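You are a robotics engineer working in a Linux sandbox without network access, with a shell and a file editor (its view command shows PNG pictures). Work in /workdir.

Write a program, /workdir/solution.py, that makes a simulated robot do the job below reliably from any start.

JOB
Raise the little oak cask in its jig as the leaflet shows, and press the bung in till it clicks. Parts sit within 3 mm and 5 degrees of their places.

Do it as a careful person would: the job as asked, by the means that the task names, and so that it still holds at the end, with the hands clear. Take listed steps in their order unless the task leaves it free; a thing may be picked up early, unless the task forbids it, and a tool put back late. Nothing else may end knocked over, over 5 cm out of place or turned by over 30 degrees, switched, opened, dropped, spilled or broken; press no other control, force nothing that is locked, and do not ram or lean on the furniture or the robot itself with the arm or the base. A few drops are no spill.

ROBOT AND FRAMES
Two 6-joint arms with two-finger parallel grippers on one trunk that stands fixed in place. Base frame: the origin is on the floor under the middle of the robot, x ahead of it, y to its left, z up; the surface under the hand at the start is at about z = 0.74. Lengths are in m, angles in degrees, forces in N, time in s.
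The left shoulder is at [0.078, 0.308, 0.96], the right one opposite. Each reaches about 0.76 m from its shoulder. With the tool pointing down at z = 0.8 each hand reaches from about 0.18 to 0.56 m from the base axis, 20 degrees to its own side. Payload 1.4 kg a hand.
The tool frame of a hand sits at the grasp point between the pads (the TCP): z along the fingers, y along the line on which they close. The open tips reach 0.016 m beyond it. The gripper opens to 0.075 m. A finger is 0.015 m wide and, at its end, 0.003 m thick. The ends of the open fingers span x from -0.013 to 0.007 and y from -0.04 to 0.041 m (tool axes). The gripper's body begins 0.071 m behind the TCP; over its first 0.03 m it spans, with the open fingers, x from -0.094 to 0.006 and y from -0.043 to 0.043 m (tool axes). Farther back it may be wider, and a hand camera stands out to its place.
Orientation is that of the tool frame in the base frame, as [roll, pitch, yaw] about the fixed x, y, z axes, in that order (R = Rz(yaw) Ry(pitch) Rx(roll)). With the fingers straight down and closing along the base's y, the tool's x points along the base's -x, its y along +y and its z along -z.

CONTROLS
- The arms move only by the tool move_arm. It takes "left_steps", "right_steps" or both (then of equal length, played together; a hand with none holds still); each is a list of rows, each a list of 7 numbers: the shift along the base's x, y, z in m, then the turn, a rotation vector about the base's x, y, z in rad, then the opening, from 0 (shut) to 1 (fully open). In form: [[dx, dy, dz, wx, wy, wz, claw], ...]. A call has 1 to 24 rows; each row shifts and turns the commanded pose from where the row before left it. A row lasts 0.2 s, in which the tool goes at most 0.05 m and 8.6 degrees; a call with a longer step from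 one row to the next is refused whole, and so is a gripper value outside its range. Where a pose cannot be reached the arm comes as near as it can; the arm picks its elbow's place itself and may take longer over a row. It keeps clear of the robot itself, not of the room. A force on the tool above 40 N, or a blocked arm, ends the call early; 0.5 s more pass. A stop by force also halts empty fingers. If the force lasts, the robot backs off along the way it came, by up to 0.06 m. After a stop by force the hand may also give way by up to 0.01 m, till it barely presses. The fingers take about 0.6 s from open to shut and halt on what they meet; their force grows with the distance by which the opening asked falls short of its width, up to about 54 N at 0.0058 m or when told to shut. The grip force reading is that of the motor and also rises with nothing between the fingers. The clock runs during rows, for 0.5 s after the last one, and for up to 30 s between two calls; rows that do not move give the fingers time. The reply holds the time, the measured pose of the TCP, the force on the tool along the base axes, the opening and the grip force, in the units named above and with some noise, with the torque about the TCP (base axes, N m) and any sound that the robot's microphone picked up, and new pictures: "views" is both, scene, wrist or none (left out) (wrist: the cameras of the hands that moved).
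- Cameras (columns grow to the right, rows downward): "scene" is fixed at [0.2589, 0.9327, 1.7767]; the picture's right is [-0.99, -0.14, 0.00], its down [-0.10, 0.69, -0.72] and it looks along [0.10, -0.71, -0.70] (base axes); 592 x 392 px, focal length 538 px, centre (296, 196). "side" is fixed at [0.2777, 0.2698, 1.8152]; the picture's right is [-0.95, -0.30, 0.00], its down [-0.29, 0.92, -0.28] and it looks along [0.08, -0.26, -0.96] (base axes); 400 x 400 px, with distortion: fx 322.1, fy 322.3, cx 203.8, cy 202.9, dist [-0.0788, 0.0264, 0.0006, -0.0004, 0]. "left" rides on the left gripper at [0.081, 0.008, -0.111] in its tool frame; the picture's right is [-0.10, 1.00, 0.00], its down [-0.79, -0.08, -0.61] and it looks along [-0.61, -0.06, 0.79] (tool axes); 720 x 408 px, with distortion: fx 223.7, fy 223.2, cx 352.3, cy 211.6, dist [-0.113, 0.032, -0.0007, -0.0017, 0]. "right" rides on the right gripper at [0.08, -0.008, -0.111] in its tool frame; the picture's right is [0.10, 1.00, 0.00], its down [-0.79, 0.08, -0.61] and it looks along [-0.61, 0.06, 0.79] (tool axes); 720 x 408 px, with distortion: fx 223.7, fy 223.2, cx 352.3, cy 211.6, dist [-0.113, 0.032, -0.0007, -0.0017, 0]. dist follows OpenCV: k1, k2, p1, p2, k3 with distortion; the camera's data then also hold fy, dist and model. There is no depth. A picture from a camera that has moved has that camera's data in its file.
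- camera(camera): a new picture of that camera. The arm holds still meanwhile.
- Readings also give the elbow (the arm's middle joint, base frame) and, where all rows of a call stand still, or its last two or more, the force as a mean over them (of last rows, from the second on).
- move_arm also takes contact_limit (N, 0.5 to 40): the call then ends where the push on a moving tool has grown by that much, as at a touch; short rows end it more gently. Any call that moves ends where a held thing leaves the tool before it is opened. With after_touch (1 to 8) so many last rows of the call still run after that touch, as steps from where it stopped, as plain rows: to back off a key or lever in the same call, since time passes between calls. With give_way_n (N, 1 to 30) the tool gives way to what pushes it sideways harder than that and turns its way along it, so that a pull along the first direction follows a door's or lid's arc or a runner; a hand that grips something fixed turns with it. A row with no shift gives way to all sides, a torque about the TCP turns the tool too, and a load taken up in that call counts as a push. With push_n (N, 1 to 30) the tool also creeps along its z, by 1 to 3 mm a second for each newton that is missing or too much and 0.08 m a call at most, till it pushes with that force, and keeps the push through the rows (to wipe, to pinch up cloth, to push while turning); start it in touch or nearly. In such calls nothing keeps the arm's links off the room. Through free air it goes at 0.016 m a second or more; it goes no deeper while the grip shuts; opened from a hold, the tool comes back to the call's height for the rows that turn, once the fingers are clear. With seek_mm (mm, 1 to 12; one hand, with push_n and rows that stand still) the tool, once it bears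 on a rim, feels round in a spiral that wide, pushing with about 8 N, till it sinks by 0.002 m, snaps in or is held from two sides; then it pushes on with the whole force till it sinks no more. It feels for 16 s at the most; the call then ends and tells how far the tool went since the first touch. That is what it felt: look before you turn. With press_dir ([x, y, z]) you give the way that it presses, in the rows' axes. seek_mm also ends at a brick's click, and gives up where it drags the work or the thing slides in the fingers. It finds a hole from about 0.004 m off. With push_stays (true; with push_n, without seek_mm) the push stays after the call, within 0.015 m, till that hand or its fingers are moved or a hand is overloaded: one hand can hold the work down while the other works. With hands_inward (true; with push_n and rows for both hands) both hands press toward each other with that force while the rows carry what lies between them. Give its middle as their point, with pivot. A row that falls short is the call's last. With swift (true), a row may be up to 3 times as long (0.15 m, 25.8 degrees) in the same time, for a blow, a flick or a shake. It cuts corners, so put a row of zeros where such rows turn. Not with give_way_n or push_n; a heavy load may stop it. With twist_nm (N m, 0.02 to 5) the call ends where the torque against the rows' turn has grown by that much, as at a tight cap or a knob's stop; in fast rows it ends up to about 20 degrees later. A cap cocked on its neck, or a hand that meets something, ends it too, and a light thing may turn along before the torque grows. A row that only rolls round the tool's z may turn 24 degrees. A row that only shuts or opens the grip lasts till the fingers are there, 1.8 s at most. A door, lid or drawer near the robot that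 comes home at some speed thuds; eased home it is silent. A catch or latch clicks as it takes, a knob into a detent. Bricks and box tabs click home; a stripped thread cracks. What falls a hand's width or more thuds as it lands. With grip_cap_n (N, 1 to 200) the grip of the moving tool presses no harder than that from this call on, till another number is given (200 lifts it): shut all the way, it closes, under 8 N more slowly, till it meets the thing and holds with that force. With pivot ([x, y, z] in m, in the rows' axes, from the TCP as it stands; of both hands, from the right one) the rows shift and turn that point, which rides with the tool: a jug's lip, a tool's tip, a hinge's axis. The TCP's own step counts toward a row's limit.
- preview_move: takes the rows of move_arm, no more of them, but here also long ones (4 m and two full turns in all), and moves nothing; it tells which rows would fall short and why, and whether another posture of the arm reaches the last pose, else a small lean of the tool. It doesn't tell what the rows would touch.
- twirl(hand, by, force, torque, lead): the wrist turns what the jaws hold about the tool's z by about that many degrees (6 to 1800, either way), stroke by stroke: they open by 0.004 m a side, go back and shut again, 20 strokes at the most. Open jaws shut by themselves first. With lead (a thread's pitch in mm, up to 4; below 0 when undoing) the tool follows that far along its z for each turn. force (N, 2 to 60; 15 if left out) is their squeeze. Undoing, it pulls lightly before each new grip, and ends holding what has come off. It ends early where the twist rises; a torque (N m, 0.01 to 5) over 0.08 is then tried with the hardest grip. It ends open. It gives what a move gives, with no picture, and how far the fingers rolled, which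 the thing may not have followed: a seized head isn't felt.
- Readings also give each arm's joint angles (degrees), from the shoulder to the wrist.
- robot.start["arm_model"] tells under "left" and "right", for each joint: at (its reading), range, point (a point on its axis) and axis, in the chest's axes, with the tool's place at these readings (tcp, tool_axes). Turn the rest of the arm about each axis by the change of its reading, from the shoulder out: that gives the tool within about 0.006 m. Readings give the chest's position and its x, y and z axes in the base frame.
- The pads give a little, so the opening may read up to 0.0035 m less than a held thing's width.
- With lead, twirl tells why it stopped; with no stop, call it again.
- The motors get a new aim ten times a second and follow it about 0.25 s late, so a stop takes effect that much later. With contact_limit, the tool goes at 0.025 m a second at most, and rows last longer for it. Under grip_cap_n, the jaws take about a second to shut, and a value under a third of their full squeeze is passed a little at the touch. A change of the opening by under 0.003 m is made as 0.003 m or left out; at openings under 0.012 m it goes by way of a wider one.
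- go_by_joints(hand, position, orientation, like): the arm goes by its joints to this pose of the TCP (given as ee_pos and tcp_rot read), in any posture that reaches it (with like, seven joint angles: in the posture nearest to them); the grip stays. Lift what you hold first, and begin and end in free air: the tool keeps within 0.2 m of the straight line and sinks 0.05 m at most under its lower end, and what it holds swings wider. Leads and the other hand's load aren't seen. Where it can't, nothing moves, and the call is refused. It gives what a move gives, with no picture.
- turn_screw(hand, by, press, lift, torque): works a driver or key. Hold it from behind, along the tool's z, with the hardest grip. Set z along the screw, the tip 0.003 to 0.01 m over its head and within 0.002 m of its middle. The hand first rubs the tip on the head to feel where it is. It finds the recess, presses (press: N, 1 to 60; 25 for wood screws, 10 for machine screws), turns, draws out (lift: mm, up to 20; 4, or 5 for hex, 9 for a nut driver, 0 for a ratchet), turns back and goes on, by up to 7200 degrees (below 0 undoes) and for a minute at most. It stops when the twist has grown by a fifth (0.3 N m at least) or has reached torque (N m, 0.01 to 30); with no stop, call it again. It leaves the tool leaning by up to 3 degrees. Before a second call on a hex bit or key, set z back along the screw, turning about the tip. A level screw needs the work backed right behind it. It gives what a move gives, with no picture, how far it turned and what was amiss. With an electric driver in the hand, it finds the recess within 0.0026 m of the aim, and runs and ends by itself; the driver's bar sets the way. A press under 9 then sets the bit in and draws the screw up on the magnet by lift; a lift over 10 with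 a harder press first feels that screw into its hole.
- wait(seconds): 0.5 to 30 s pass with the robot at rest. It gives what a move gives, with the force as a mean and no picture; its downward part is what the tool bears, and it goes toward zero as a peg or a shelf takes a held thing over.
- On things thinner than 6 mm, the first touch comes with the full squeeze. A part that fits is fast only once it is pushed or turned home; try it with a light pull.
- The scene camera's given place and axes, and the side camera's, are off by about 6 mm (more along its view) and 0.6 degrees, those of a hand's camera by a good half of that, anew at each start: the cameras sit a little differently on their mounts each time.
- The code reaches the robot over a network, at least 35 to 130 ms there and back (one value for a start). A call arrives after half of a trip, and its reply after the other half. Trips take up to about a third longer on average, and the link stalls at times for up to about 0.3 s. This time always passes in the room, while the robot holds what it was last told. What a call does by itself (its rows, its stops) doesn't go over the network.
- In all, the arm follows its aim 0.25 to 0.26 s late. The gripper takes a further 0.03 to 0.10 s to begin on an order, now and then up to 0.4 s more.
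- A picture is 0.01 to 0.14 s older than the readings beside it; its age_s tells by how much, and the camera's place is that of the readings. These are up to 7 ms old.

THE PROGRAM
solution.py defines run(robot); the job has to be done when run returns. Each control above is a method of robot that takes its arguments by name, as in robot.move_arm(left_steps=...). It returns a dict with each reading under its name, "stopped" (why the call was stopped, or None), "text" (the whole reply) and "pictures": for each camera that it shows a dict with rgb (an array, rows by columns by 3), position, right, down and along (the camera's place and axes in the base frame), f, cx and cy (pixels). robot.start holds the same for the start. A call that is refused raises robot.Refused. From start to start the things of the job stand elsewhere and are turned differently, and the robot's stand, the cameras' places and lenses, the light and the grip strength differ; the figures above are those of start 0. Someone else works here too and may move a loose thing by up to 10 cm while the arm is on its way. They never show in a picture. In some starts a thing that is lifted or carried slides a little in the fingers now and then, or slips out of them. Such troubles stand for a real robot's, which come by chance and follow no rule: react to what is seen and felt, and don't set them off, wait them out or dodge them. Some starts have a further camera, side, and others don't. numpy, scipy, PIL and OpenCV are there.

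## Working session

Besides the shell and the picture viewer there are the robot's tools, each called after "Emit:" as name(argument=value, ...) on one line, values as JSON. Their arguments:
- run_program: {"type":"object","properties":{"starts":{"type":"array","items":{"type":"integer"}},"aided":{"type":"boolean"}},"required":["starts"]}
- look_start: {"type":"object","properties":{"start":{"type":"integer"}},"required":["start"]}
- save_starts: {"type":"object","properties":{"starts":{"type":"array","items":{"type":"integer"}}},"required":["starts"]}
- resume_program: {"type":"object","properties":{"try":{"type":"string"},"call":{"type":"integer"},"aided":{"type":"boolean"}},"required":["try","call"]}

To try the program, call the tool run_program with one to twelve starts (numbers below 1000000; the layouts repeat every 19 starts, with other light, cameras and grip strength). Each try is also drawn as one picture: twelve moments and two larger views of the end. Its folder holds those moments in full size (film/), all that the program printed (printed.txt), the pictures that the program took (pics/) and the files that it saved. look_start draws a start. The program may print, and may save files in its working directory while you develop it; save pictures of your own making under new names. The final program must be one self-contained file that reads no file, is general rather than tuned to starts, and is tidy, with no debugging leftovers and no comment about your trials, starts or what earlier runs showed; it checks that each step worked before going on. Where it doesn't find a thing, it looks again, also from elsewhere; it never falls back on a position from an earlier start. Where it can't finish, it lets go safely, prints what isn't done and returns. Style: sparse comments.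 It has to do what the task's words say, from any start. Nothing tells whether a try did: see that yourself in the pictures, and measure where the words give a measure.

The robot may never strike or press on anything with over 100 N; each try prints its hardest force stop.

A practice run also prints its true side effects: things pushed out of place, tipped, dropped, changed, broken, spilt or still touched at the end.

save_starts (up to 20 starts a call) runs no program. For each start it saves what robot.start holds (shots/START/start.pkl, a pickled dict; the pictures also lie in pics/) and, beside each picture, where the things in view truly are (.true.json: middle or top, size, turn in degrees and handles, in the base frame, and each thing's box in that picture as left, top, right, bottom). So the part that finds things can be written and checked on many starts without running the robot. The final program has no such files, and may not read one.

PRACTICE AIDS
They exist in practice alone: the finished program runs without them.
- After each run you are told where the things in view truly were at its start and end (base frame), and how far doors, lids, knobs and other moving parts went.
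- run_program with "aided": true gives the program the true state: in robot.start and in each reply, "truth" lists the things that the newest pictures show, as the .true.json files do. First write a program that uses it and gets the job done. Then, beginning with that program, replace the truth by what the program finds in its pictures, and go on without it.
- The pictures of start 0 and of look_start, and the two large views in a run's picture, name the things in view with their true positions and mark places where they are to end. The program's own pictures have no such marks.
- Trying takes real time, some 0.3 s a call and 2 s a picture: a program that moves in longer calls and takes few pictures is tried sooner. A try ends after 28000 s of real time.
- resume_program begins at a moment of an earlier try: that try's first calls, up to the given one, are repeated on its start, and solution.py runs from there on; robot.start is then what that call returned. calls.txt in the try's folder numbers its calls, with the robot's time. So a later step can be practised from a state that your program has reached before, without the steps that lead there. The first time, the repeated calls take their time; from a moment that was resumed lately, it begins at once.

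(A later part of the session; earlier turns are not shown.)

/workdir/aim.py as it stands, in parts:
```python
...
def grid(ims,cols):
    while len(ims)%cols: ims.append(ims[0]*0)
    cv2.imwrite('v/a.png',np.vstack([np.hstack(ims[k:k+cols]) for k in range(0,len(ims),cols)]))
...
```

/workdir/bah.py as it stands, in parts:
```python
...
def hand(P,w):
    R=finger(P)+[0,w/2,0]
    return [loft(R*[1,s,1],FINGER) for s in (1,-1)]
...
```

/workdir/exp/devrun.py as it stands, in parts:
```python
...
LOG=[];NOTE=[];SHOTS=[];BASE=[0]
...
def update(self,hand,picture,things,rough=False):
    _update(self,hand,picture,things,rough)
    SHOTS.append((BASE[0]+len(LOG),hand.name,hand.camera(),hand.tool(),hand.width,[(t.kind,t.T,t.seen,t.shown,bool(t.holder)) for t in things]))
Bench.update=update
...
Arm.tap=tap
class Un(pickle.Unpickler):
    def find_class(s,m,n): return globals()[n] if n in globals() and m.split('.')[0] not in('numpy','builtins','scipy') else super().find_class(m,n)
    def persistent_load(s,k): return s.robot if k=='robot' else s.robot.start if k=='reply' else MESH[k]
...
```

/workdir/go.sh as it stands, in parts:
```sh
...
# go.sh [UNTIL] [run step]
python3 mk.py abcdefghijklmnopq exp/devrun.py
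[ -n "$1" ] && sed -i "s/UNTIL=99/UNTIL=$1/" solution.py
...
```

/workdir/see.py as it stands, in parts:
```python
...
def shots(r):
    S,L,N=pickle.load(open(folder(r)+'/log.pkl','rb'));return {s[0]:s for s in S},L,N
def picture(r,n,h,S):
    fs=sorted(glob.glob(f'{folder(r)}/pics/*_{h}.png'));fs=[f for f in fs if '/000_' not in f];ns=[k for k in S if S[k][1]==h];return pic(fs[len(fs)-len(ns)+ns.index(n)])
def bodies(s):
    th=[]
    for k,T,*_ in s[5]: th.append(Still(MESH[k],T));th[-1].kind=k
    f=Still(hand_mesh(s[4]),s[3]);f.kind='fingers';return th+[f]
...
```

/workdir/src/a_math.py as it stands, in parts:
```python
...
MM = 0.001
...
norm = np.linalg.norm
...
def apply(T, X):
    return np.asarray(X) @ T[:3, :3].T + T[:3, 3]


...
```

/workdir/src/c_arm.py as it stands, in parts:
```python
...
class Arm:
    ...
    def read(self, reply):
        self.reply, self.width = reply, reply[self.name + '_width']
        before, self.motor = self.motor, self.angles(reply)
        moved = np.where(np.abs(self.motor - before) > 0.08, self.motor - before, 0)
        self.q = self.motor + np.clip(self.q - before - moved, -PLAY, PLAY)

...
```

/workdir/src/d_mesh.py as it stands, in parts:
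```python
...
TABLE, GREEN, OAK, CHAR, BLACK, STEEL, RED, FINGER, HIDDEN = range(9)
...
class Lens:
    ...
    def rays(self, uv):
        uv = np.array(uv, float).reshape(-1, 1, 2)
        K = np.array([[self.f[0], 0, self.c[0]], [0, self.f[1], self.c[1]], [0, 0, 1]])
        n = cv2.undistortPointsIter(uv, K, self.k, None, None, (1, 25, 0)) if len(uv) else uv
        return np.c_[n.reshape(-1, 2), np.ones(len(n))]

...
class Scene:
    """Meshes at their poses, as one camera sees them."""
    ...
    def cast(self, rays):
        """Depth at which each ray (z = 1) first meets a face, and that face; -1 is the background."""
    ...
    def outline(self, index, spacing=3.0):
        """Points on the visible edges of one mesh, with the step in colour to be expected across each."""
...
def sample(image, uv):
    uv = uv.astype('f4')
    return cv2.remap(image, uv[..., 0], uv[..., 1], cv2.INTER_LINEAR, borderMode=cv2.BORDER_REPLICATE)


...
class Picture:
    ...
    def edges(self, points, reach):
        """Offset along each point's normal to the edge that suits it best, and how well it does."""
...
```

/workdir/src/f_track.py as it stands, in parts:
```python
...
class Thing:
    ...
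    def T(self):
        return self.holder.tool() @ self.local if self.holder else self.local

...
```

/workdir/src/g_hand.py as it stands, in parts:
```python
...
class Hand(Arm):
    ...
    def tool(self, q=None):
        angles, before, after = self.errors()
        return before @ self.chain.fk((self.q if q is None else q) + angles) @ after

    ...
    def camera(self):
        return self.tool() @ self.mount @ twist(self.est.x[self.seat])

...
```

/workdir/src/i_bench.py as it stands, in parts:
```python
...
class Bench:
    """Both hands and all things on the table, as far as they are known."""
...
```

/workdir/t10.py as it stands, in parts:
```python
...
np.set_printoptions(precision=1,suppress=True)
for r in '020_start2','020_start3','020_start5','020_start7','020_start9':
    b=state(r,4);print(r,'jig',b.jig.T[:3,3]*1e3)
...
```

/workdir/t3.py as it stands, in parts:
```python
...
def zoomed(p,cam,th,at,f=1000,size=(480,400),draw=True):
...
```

View /workdir/v/a.png

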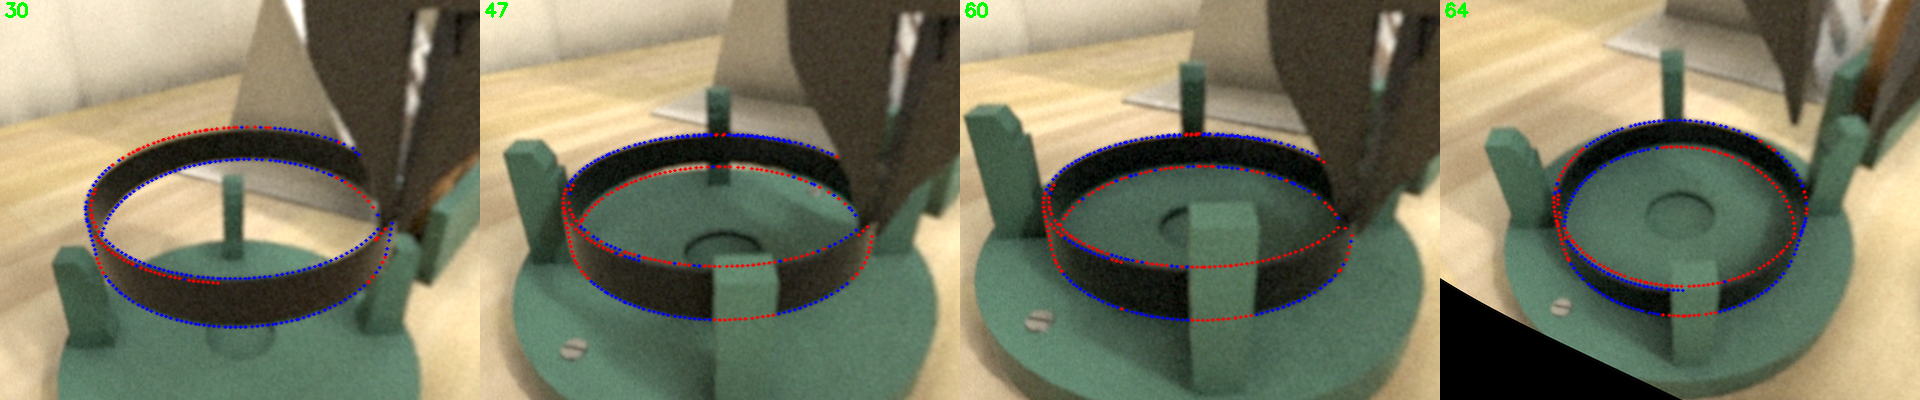

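```bash
cd /workdir; export OMP_NUM_THREADS=1; cat > t11.py <<'E'
from see import *
np.set_printoptions(precision=2,suppress=True)
# mean seen step vs expected, by material pair
import collections
acc=collections.defaultdict(list)
for r,ns in ('020_start1',(47,60,64)),('020_start2',(69,121,244,313,492,649)),('020_start3',(82,113,223,387,542)),('020_start5',(78,109,169)),('020_start7',(63,108)),('020_start9',(86,117)):
    S,L,N=shots(r)
    for n in ns:
        n=max(k for k in S if k<=n);s=S[n];p=picture(r,n,s[1],S);pc=Picture(p);th=bodies(s);sc=Scene(pc.lens,s[2],[(t.mesh,t.T) for t in th])
        for i,t in enumerate(th[:-1]):
            if norm(t.T[:2,3]-(.54,-.05))>.07: continue
            o=sc.outline(i)
            if len(o['X'])<10: continue
            b=o['uv'][:,None]+o['normal'][:,None]*np.array([[-2],[2]]);f=sc.cast(pc.lens.rays(b))[1].reshape(-1,2);st=sc.stuff[f];up=sc.up[f]>.7
            v=sample(pc.tone,b);d=v[:,1]-v[:,0];off,su=pc.edges(o,2)
            for k in np.flatnonzero(o['lone']):
                a,c=(st[k,0],up[k,0]),(st[k,1],up[k,1]);sg=1 if a<c else -1
                acc[(min(a,c),max(a,c))].append(np.r_[d[k]*sg,o['step'][k]*sg,min(2*su[k],1)*(abs(off[k])<1.3)])
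nm='TABLE GREEN OAK CHAR BLACK STEEL RED FINGER'.split()
for k,v in sorted(acc.items()):
    v=np.array(v)
    if len(v)>40: print(*[nm[a]+('^' if u else '|') for a,u in k],len(v),'seen',np.median(v[:,:3],0),np.percentile(abs(v[:,0]),20).round(2),'exp',np.median(v[:,3:6],0),'ok',v[:,6].mean().round(2))
E
python3 t11.py
```

```text
TABLE^ GREEN| 835 seen [-2.44 -1.88 -0.42] 1.6 exp [-2.62 -2.29 -0.61] ok 1.0
TABLE^ GREEN^ 885 seen [-1.73 -2.73 -1.3 ] 1.35 exp [-1.58 -2.56 -1.32] ok 0.98
TABLE^ OAK| 248 seen [-1.57  1.31  2.  ] 0.88 exp [-2.01  1.36  2.24] ok 0.91
TABLE^ OAK^ 205 seen [-1.33  1.53  2.2 ] 0.48 exp [-0.5   0.96  1.2 ] ok 0.85
TABLE^ BLACK| 1625 seen [-2.71  0.02  0.12] 0.98 exp [-4.24  0.46  0.85] ok 0.68
TABLE^ BLACK^ 567 seen [-0.83  1.23  0.18] 0.25 exp [-3.34  0.22  0.22] ok 0.36
TABLE^ STEEL| 248 seen [-2.02 -0.39 -0.74] 1.59 exp [-1.39 -0.45 -0.53] ok 0.99
GREEN| GREEN^ 1323 seen [ 0.44 -0.45 -0.57] 0.19 exp [ 1.04 -0.27 -0.71] ok 0.61
GREEN| OAK| 42 seen [1.34 2.85 2.34] 0.97 exp [0.52 3.65 2.88] ok 0.85
GREEN| BLACK| 262 seen [-2.38  0.82  0.19] 1.82 exp [-1.67  2.76  1.48] ok 0.55
GREEN| BLACK^ 53 seen [-1.35  1.27  0.1 ] 0.67 exp [-0.48  2.45  0.67] ok 0.56
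GREEN| STEEL| 100 seen [ 2.09  1.6  -0.39] 1.31 exp [1.23 1.83 0.07] ok 0.89
GREEN^ OAK| 177 seen [0.29 3.41 2.63] 0.27 exp [-0.45  3.92  3.57] ok 0.84
GREEN^ OAK^ 124 seen [2.12 3.31 2.62] 1.53 exp [0.63 3.64 2.83] ok 0.94
GREEN^ BLACK| 417 seen [-3.06  0.21  0.26] 1.8 exp [-2.71  3.03  2.2 ] ok 0.57
GREEN^ BLACK^ 235 seen [-0.49  1.53  0.25] 0.32 exp [-1.52  2.72  1.38] ok 0.61
GREEN^ STEEL| 91 seen [1.21 1.74 0.15] 0.34 exp [0.19 2.1  0.78] ok 0.9
GREEN^ STEEL^ 65 seen [ 2.46  1.31 -0.39] 1.92 exp [ 1.81  1.68 -0.33] ok 0.94
OAK| OAK^ 1121 seen [ 1.04 -0.26 -0.61] 0.58 exp [ 1.53 -0.4  -1.05] ok 0.75
OAK| CHAR| 227 seen [-2.84 -0.5  -1.48] 2.35 exp [-1.74 -0.8  -1.38] ok 0.9
OAK| BLACK^ 147 seen [-0.73 -1.66 -2.46] 0.49 exp [-1.08 -1.2  -2.19] ok 0.8
OAK| STEEL^ 49 seen [ 2.82 -2.21 -2.82] 1.13 exp [ 2.27 -2.25 -3.91] ok 0.93
OAK^ CHAR| 257 seen [-3.14 -0.2  -0.94] 2.36 exp [-3.25 -0.4  -0.34] ok 0.93
OAK^ BLACK| 421 seen [-4.86 -0.45 -1.1 ] 4.14 exp [-3.79 -0.49 -0.32] ok 0.99
BLACK| BLACK^ 622 seen [ 1.36  0.81 -0.13] 0.73 exp [ 1.19 -0.31 -0.82] ok 0.42
STEEL| STEEL^ 143 seen [ 1.44  0.08 -0.29] 0.69 exp [ 1.61 -0.42 -1.11] ok 0.83
```

```bash
cd /workdir; export OMP_NUM_THREADS=1; tail -12 runs/020_start2/notes.txt | cut -c1-150; python3 see.py 020_start2 "668,694,709,713" "jig:70" 380 4
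```

```text
666 held stave 0.9197 159 0.0085 [  -0.7   -4.7  142.9 -104.   102.3   38. ]
666 way [0.1] [0.  0.  5.  0.  0.3 0. ] [ 1.   0.  24.   0.   1.3  0. ] [ 4.  0. 62.  0.  3.  0.] [49.1 48.5 45. ]
668 held stave 0.8076 138 0.0085 [  -0.9   -5.3  143.1 -104.4  102.5   37.6]
678 regained stave 0.5408 0.6976 [ 3.3 -0.1  1.4 -2.  -2.8 -2.4]
694 stair 21 [-0.7  0.2 -0.4  0.7  1.7  0.9] 0.8436
703 regained stave 0.6299 0.8115 [-1.2 -0.5  3.  -2.5  0.8 -0.6]
703 stair 13 [-0.2  0.4 -0.3  0.5  1.2  1.2] 0.7971
709 stair 6 [ 0.  -0.2  1.8 -0.   0.3  1.1] 0.8227
709 floor [-0.3  0.9] [-0.2 -0.   0.6] [ 1.1 -0.3 -4.9] [-1.   0.2 35.8]
713 regained stave 0.2171 0.8886 [-3.9  1.2 -1.1 -3.3  1.2  3.5]
713 regained stave 0.4509 0.7483 [-0.1  0.6  1.1  1.4 -0.2  0.9]
713 stood 180 0.8886 [-1.8  2.7  6.4  4.2  0.7  5.6]Traceback (most recent call last):
  File "/workdir/see.py", line 26, in <module>
    k,_,d=a[3].partition(':');T=s[3] if k=='tool' else next(t[1] for t in s[5] if t[4]) if k=='held' else min((t[1] for t in s[5] if t[0].startswith(k)),key=lambda T:norm((T-s[3])[:3,3]))
                                                                                                          ~~~^^^^^^^^^^^^^^^^^^^^^^^^^^^^^^^^^^^^^^^^^^^^^^^^^^^^^^^^^^^^^^^^^^^^^^^^^^^^^^
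ValueError: min() iterable argument is empty
```

View /workdir/v/a.png

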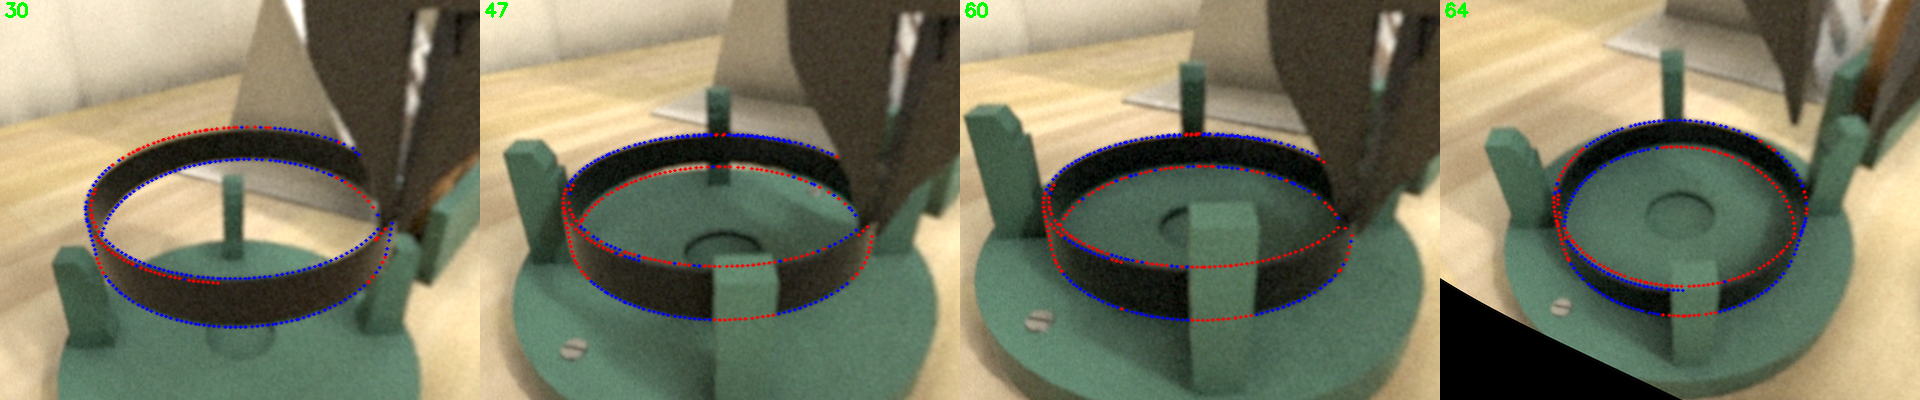

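```bash
cd /workdir; export OMP_NUM_THREADS=1; python3 - <<'E'
p='exp/devrun.py';s=open(p).read()
s=s.replace("for t in things]))","for t in self.things+[t for t in things if t not in self.things]]))")
s=s.replace('''class Un(pickle''','''_regain=Bench.regain
def regain(self,hand,picture,thing,sigma):
    _regain(self,hand,picture,thing,sigma)
    SHOTS.append((BASE[0]+len(LOG),hand.name,hand.camera(),hand.tool(),hand.width,[(t.kind,t.T,t.seen,t.shown,bool(t.holder)) for t in self.things]))
Bench.regain=regain
class Un(pickle''')
open(p,'w').write(s)
p='see.py';s=open(p).read()
s=s.replace("return {s[0]:s for s in S},L,N","return {s[0]:s for s in S if len(s[5])>1},L,N")
open(p,'w').write(s)
E
python3 see.py 020_start2 "668,694,709,713" "jig:70" 380 4;  cp v/a.png v/b.png; python3 see.py 020_start2 "668,694,709,713" "jig:70" 380 4 1; python3 -c "
import cv2,numpy as np
cv2.imwrite('v/a.png',np.vstack([cv2.imread('v/b.png'),cv2.imread('v/a.png')]))"
```

```text
(no output)
```

View /workdir/v/a.png

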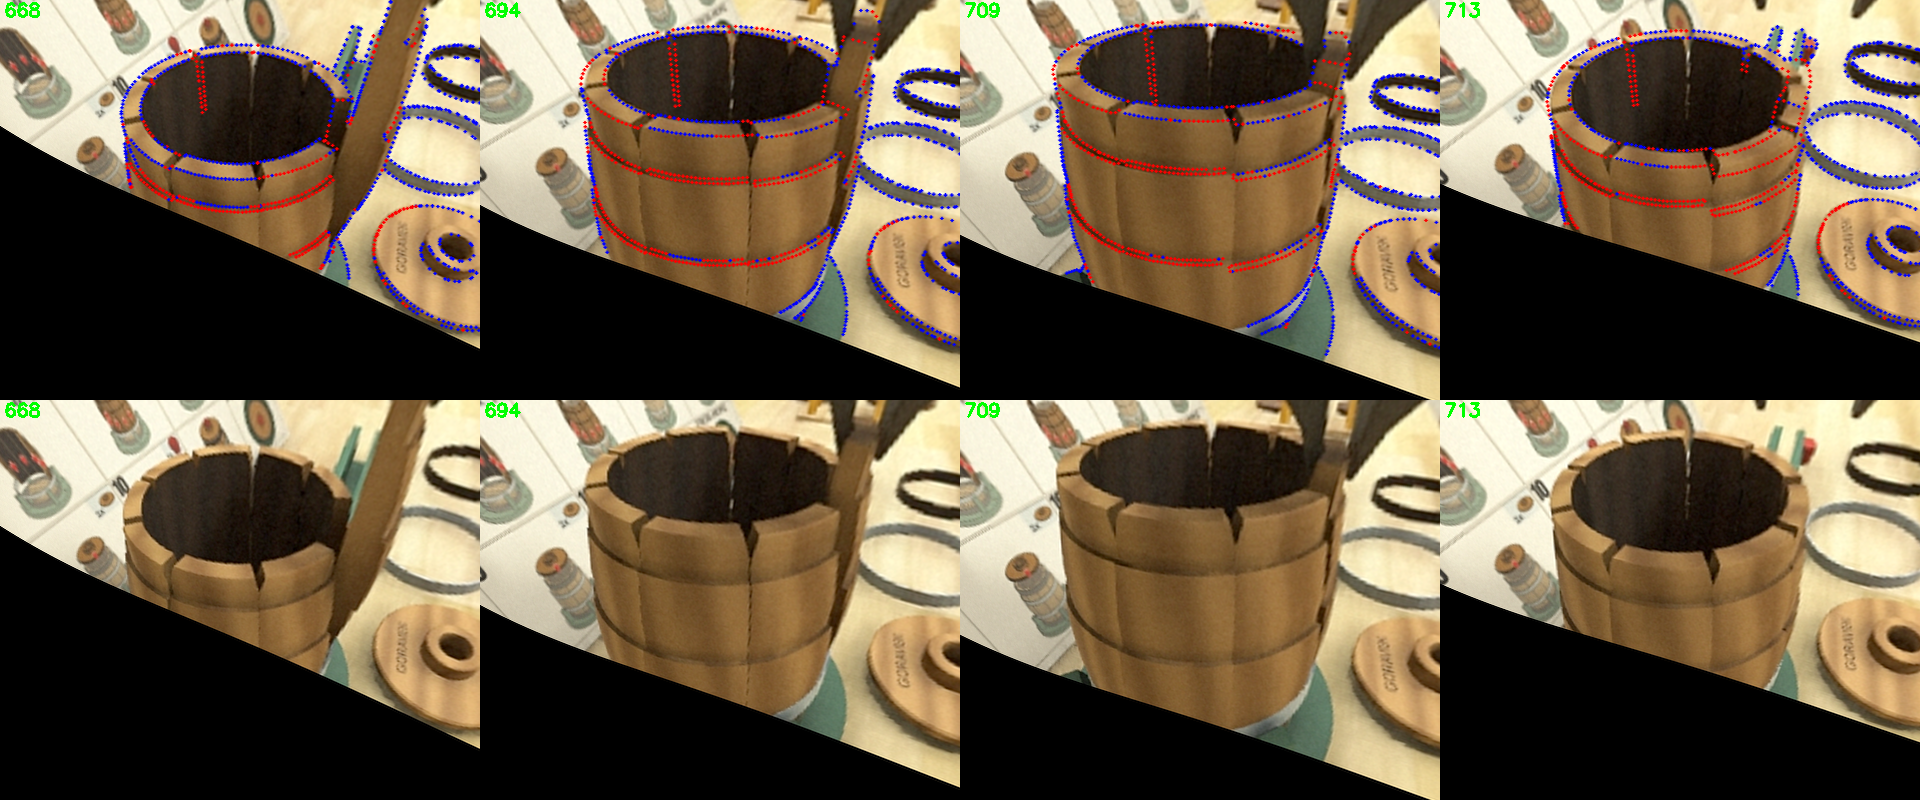

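```bash
cd /workdir; export OMP_NUM_THREADS=1; cat > z2.py <<'E'
from see import *
ims=[]
for r,n,at,f in eval(sys.argv[1]):
    S,L,N=shots(r);n=max(k for k in S if k<=n);s=S[n];p=picture(r,n,s[1],S);th=bodies(s);J=next(t.T for t in th if t.kind=='jig')
    for d in (False,True)[:int(sys.argv[2])]: ims.append(zoomed(p,s[2],th,apply(J,np.array(at)*MM),f,size=(760,520),draw=d))
grid(ims,2)
E
python3 z2.py "[('020_start3',634,(0,0,118),800),('020_start2',545,(0,0,110),700)]" 2
```

```text
(no output)
```

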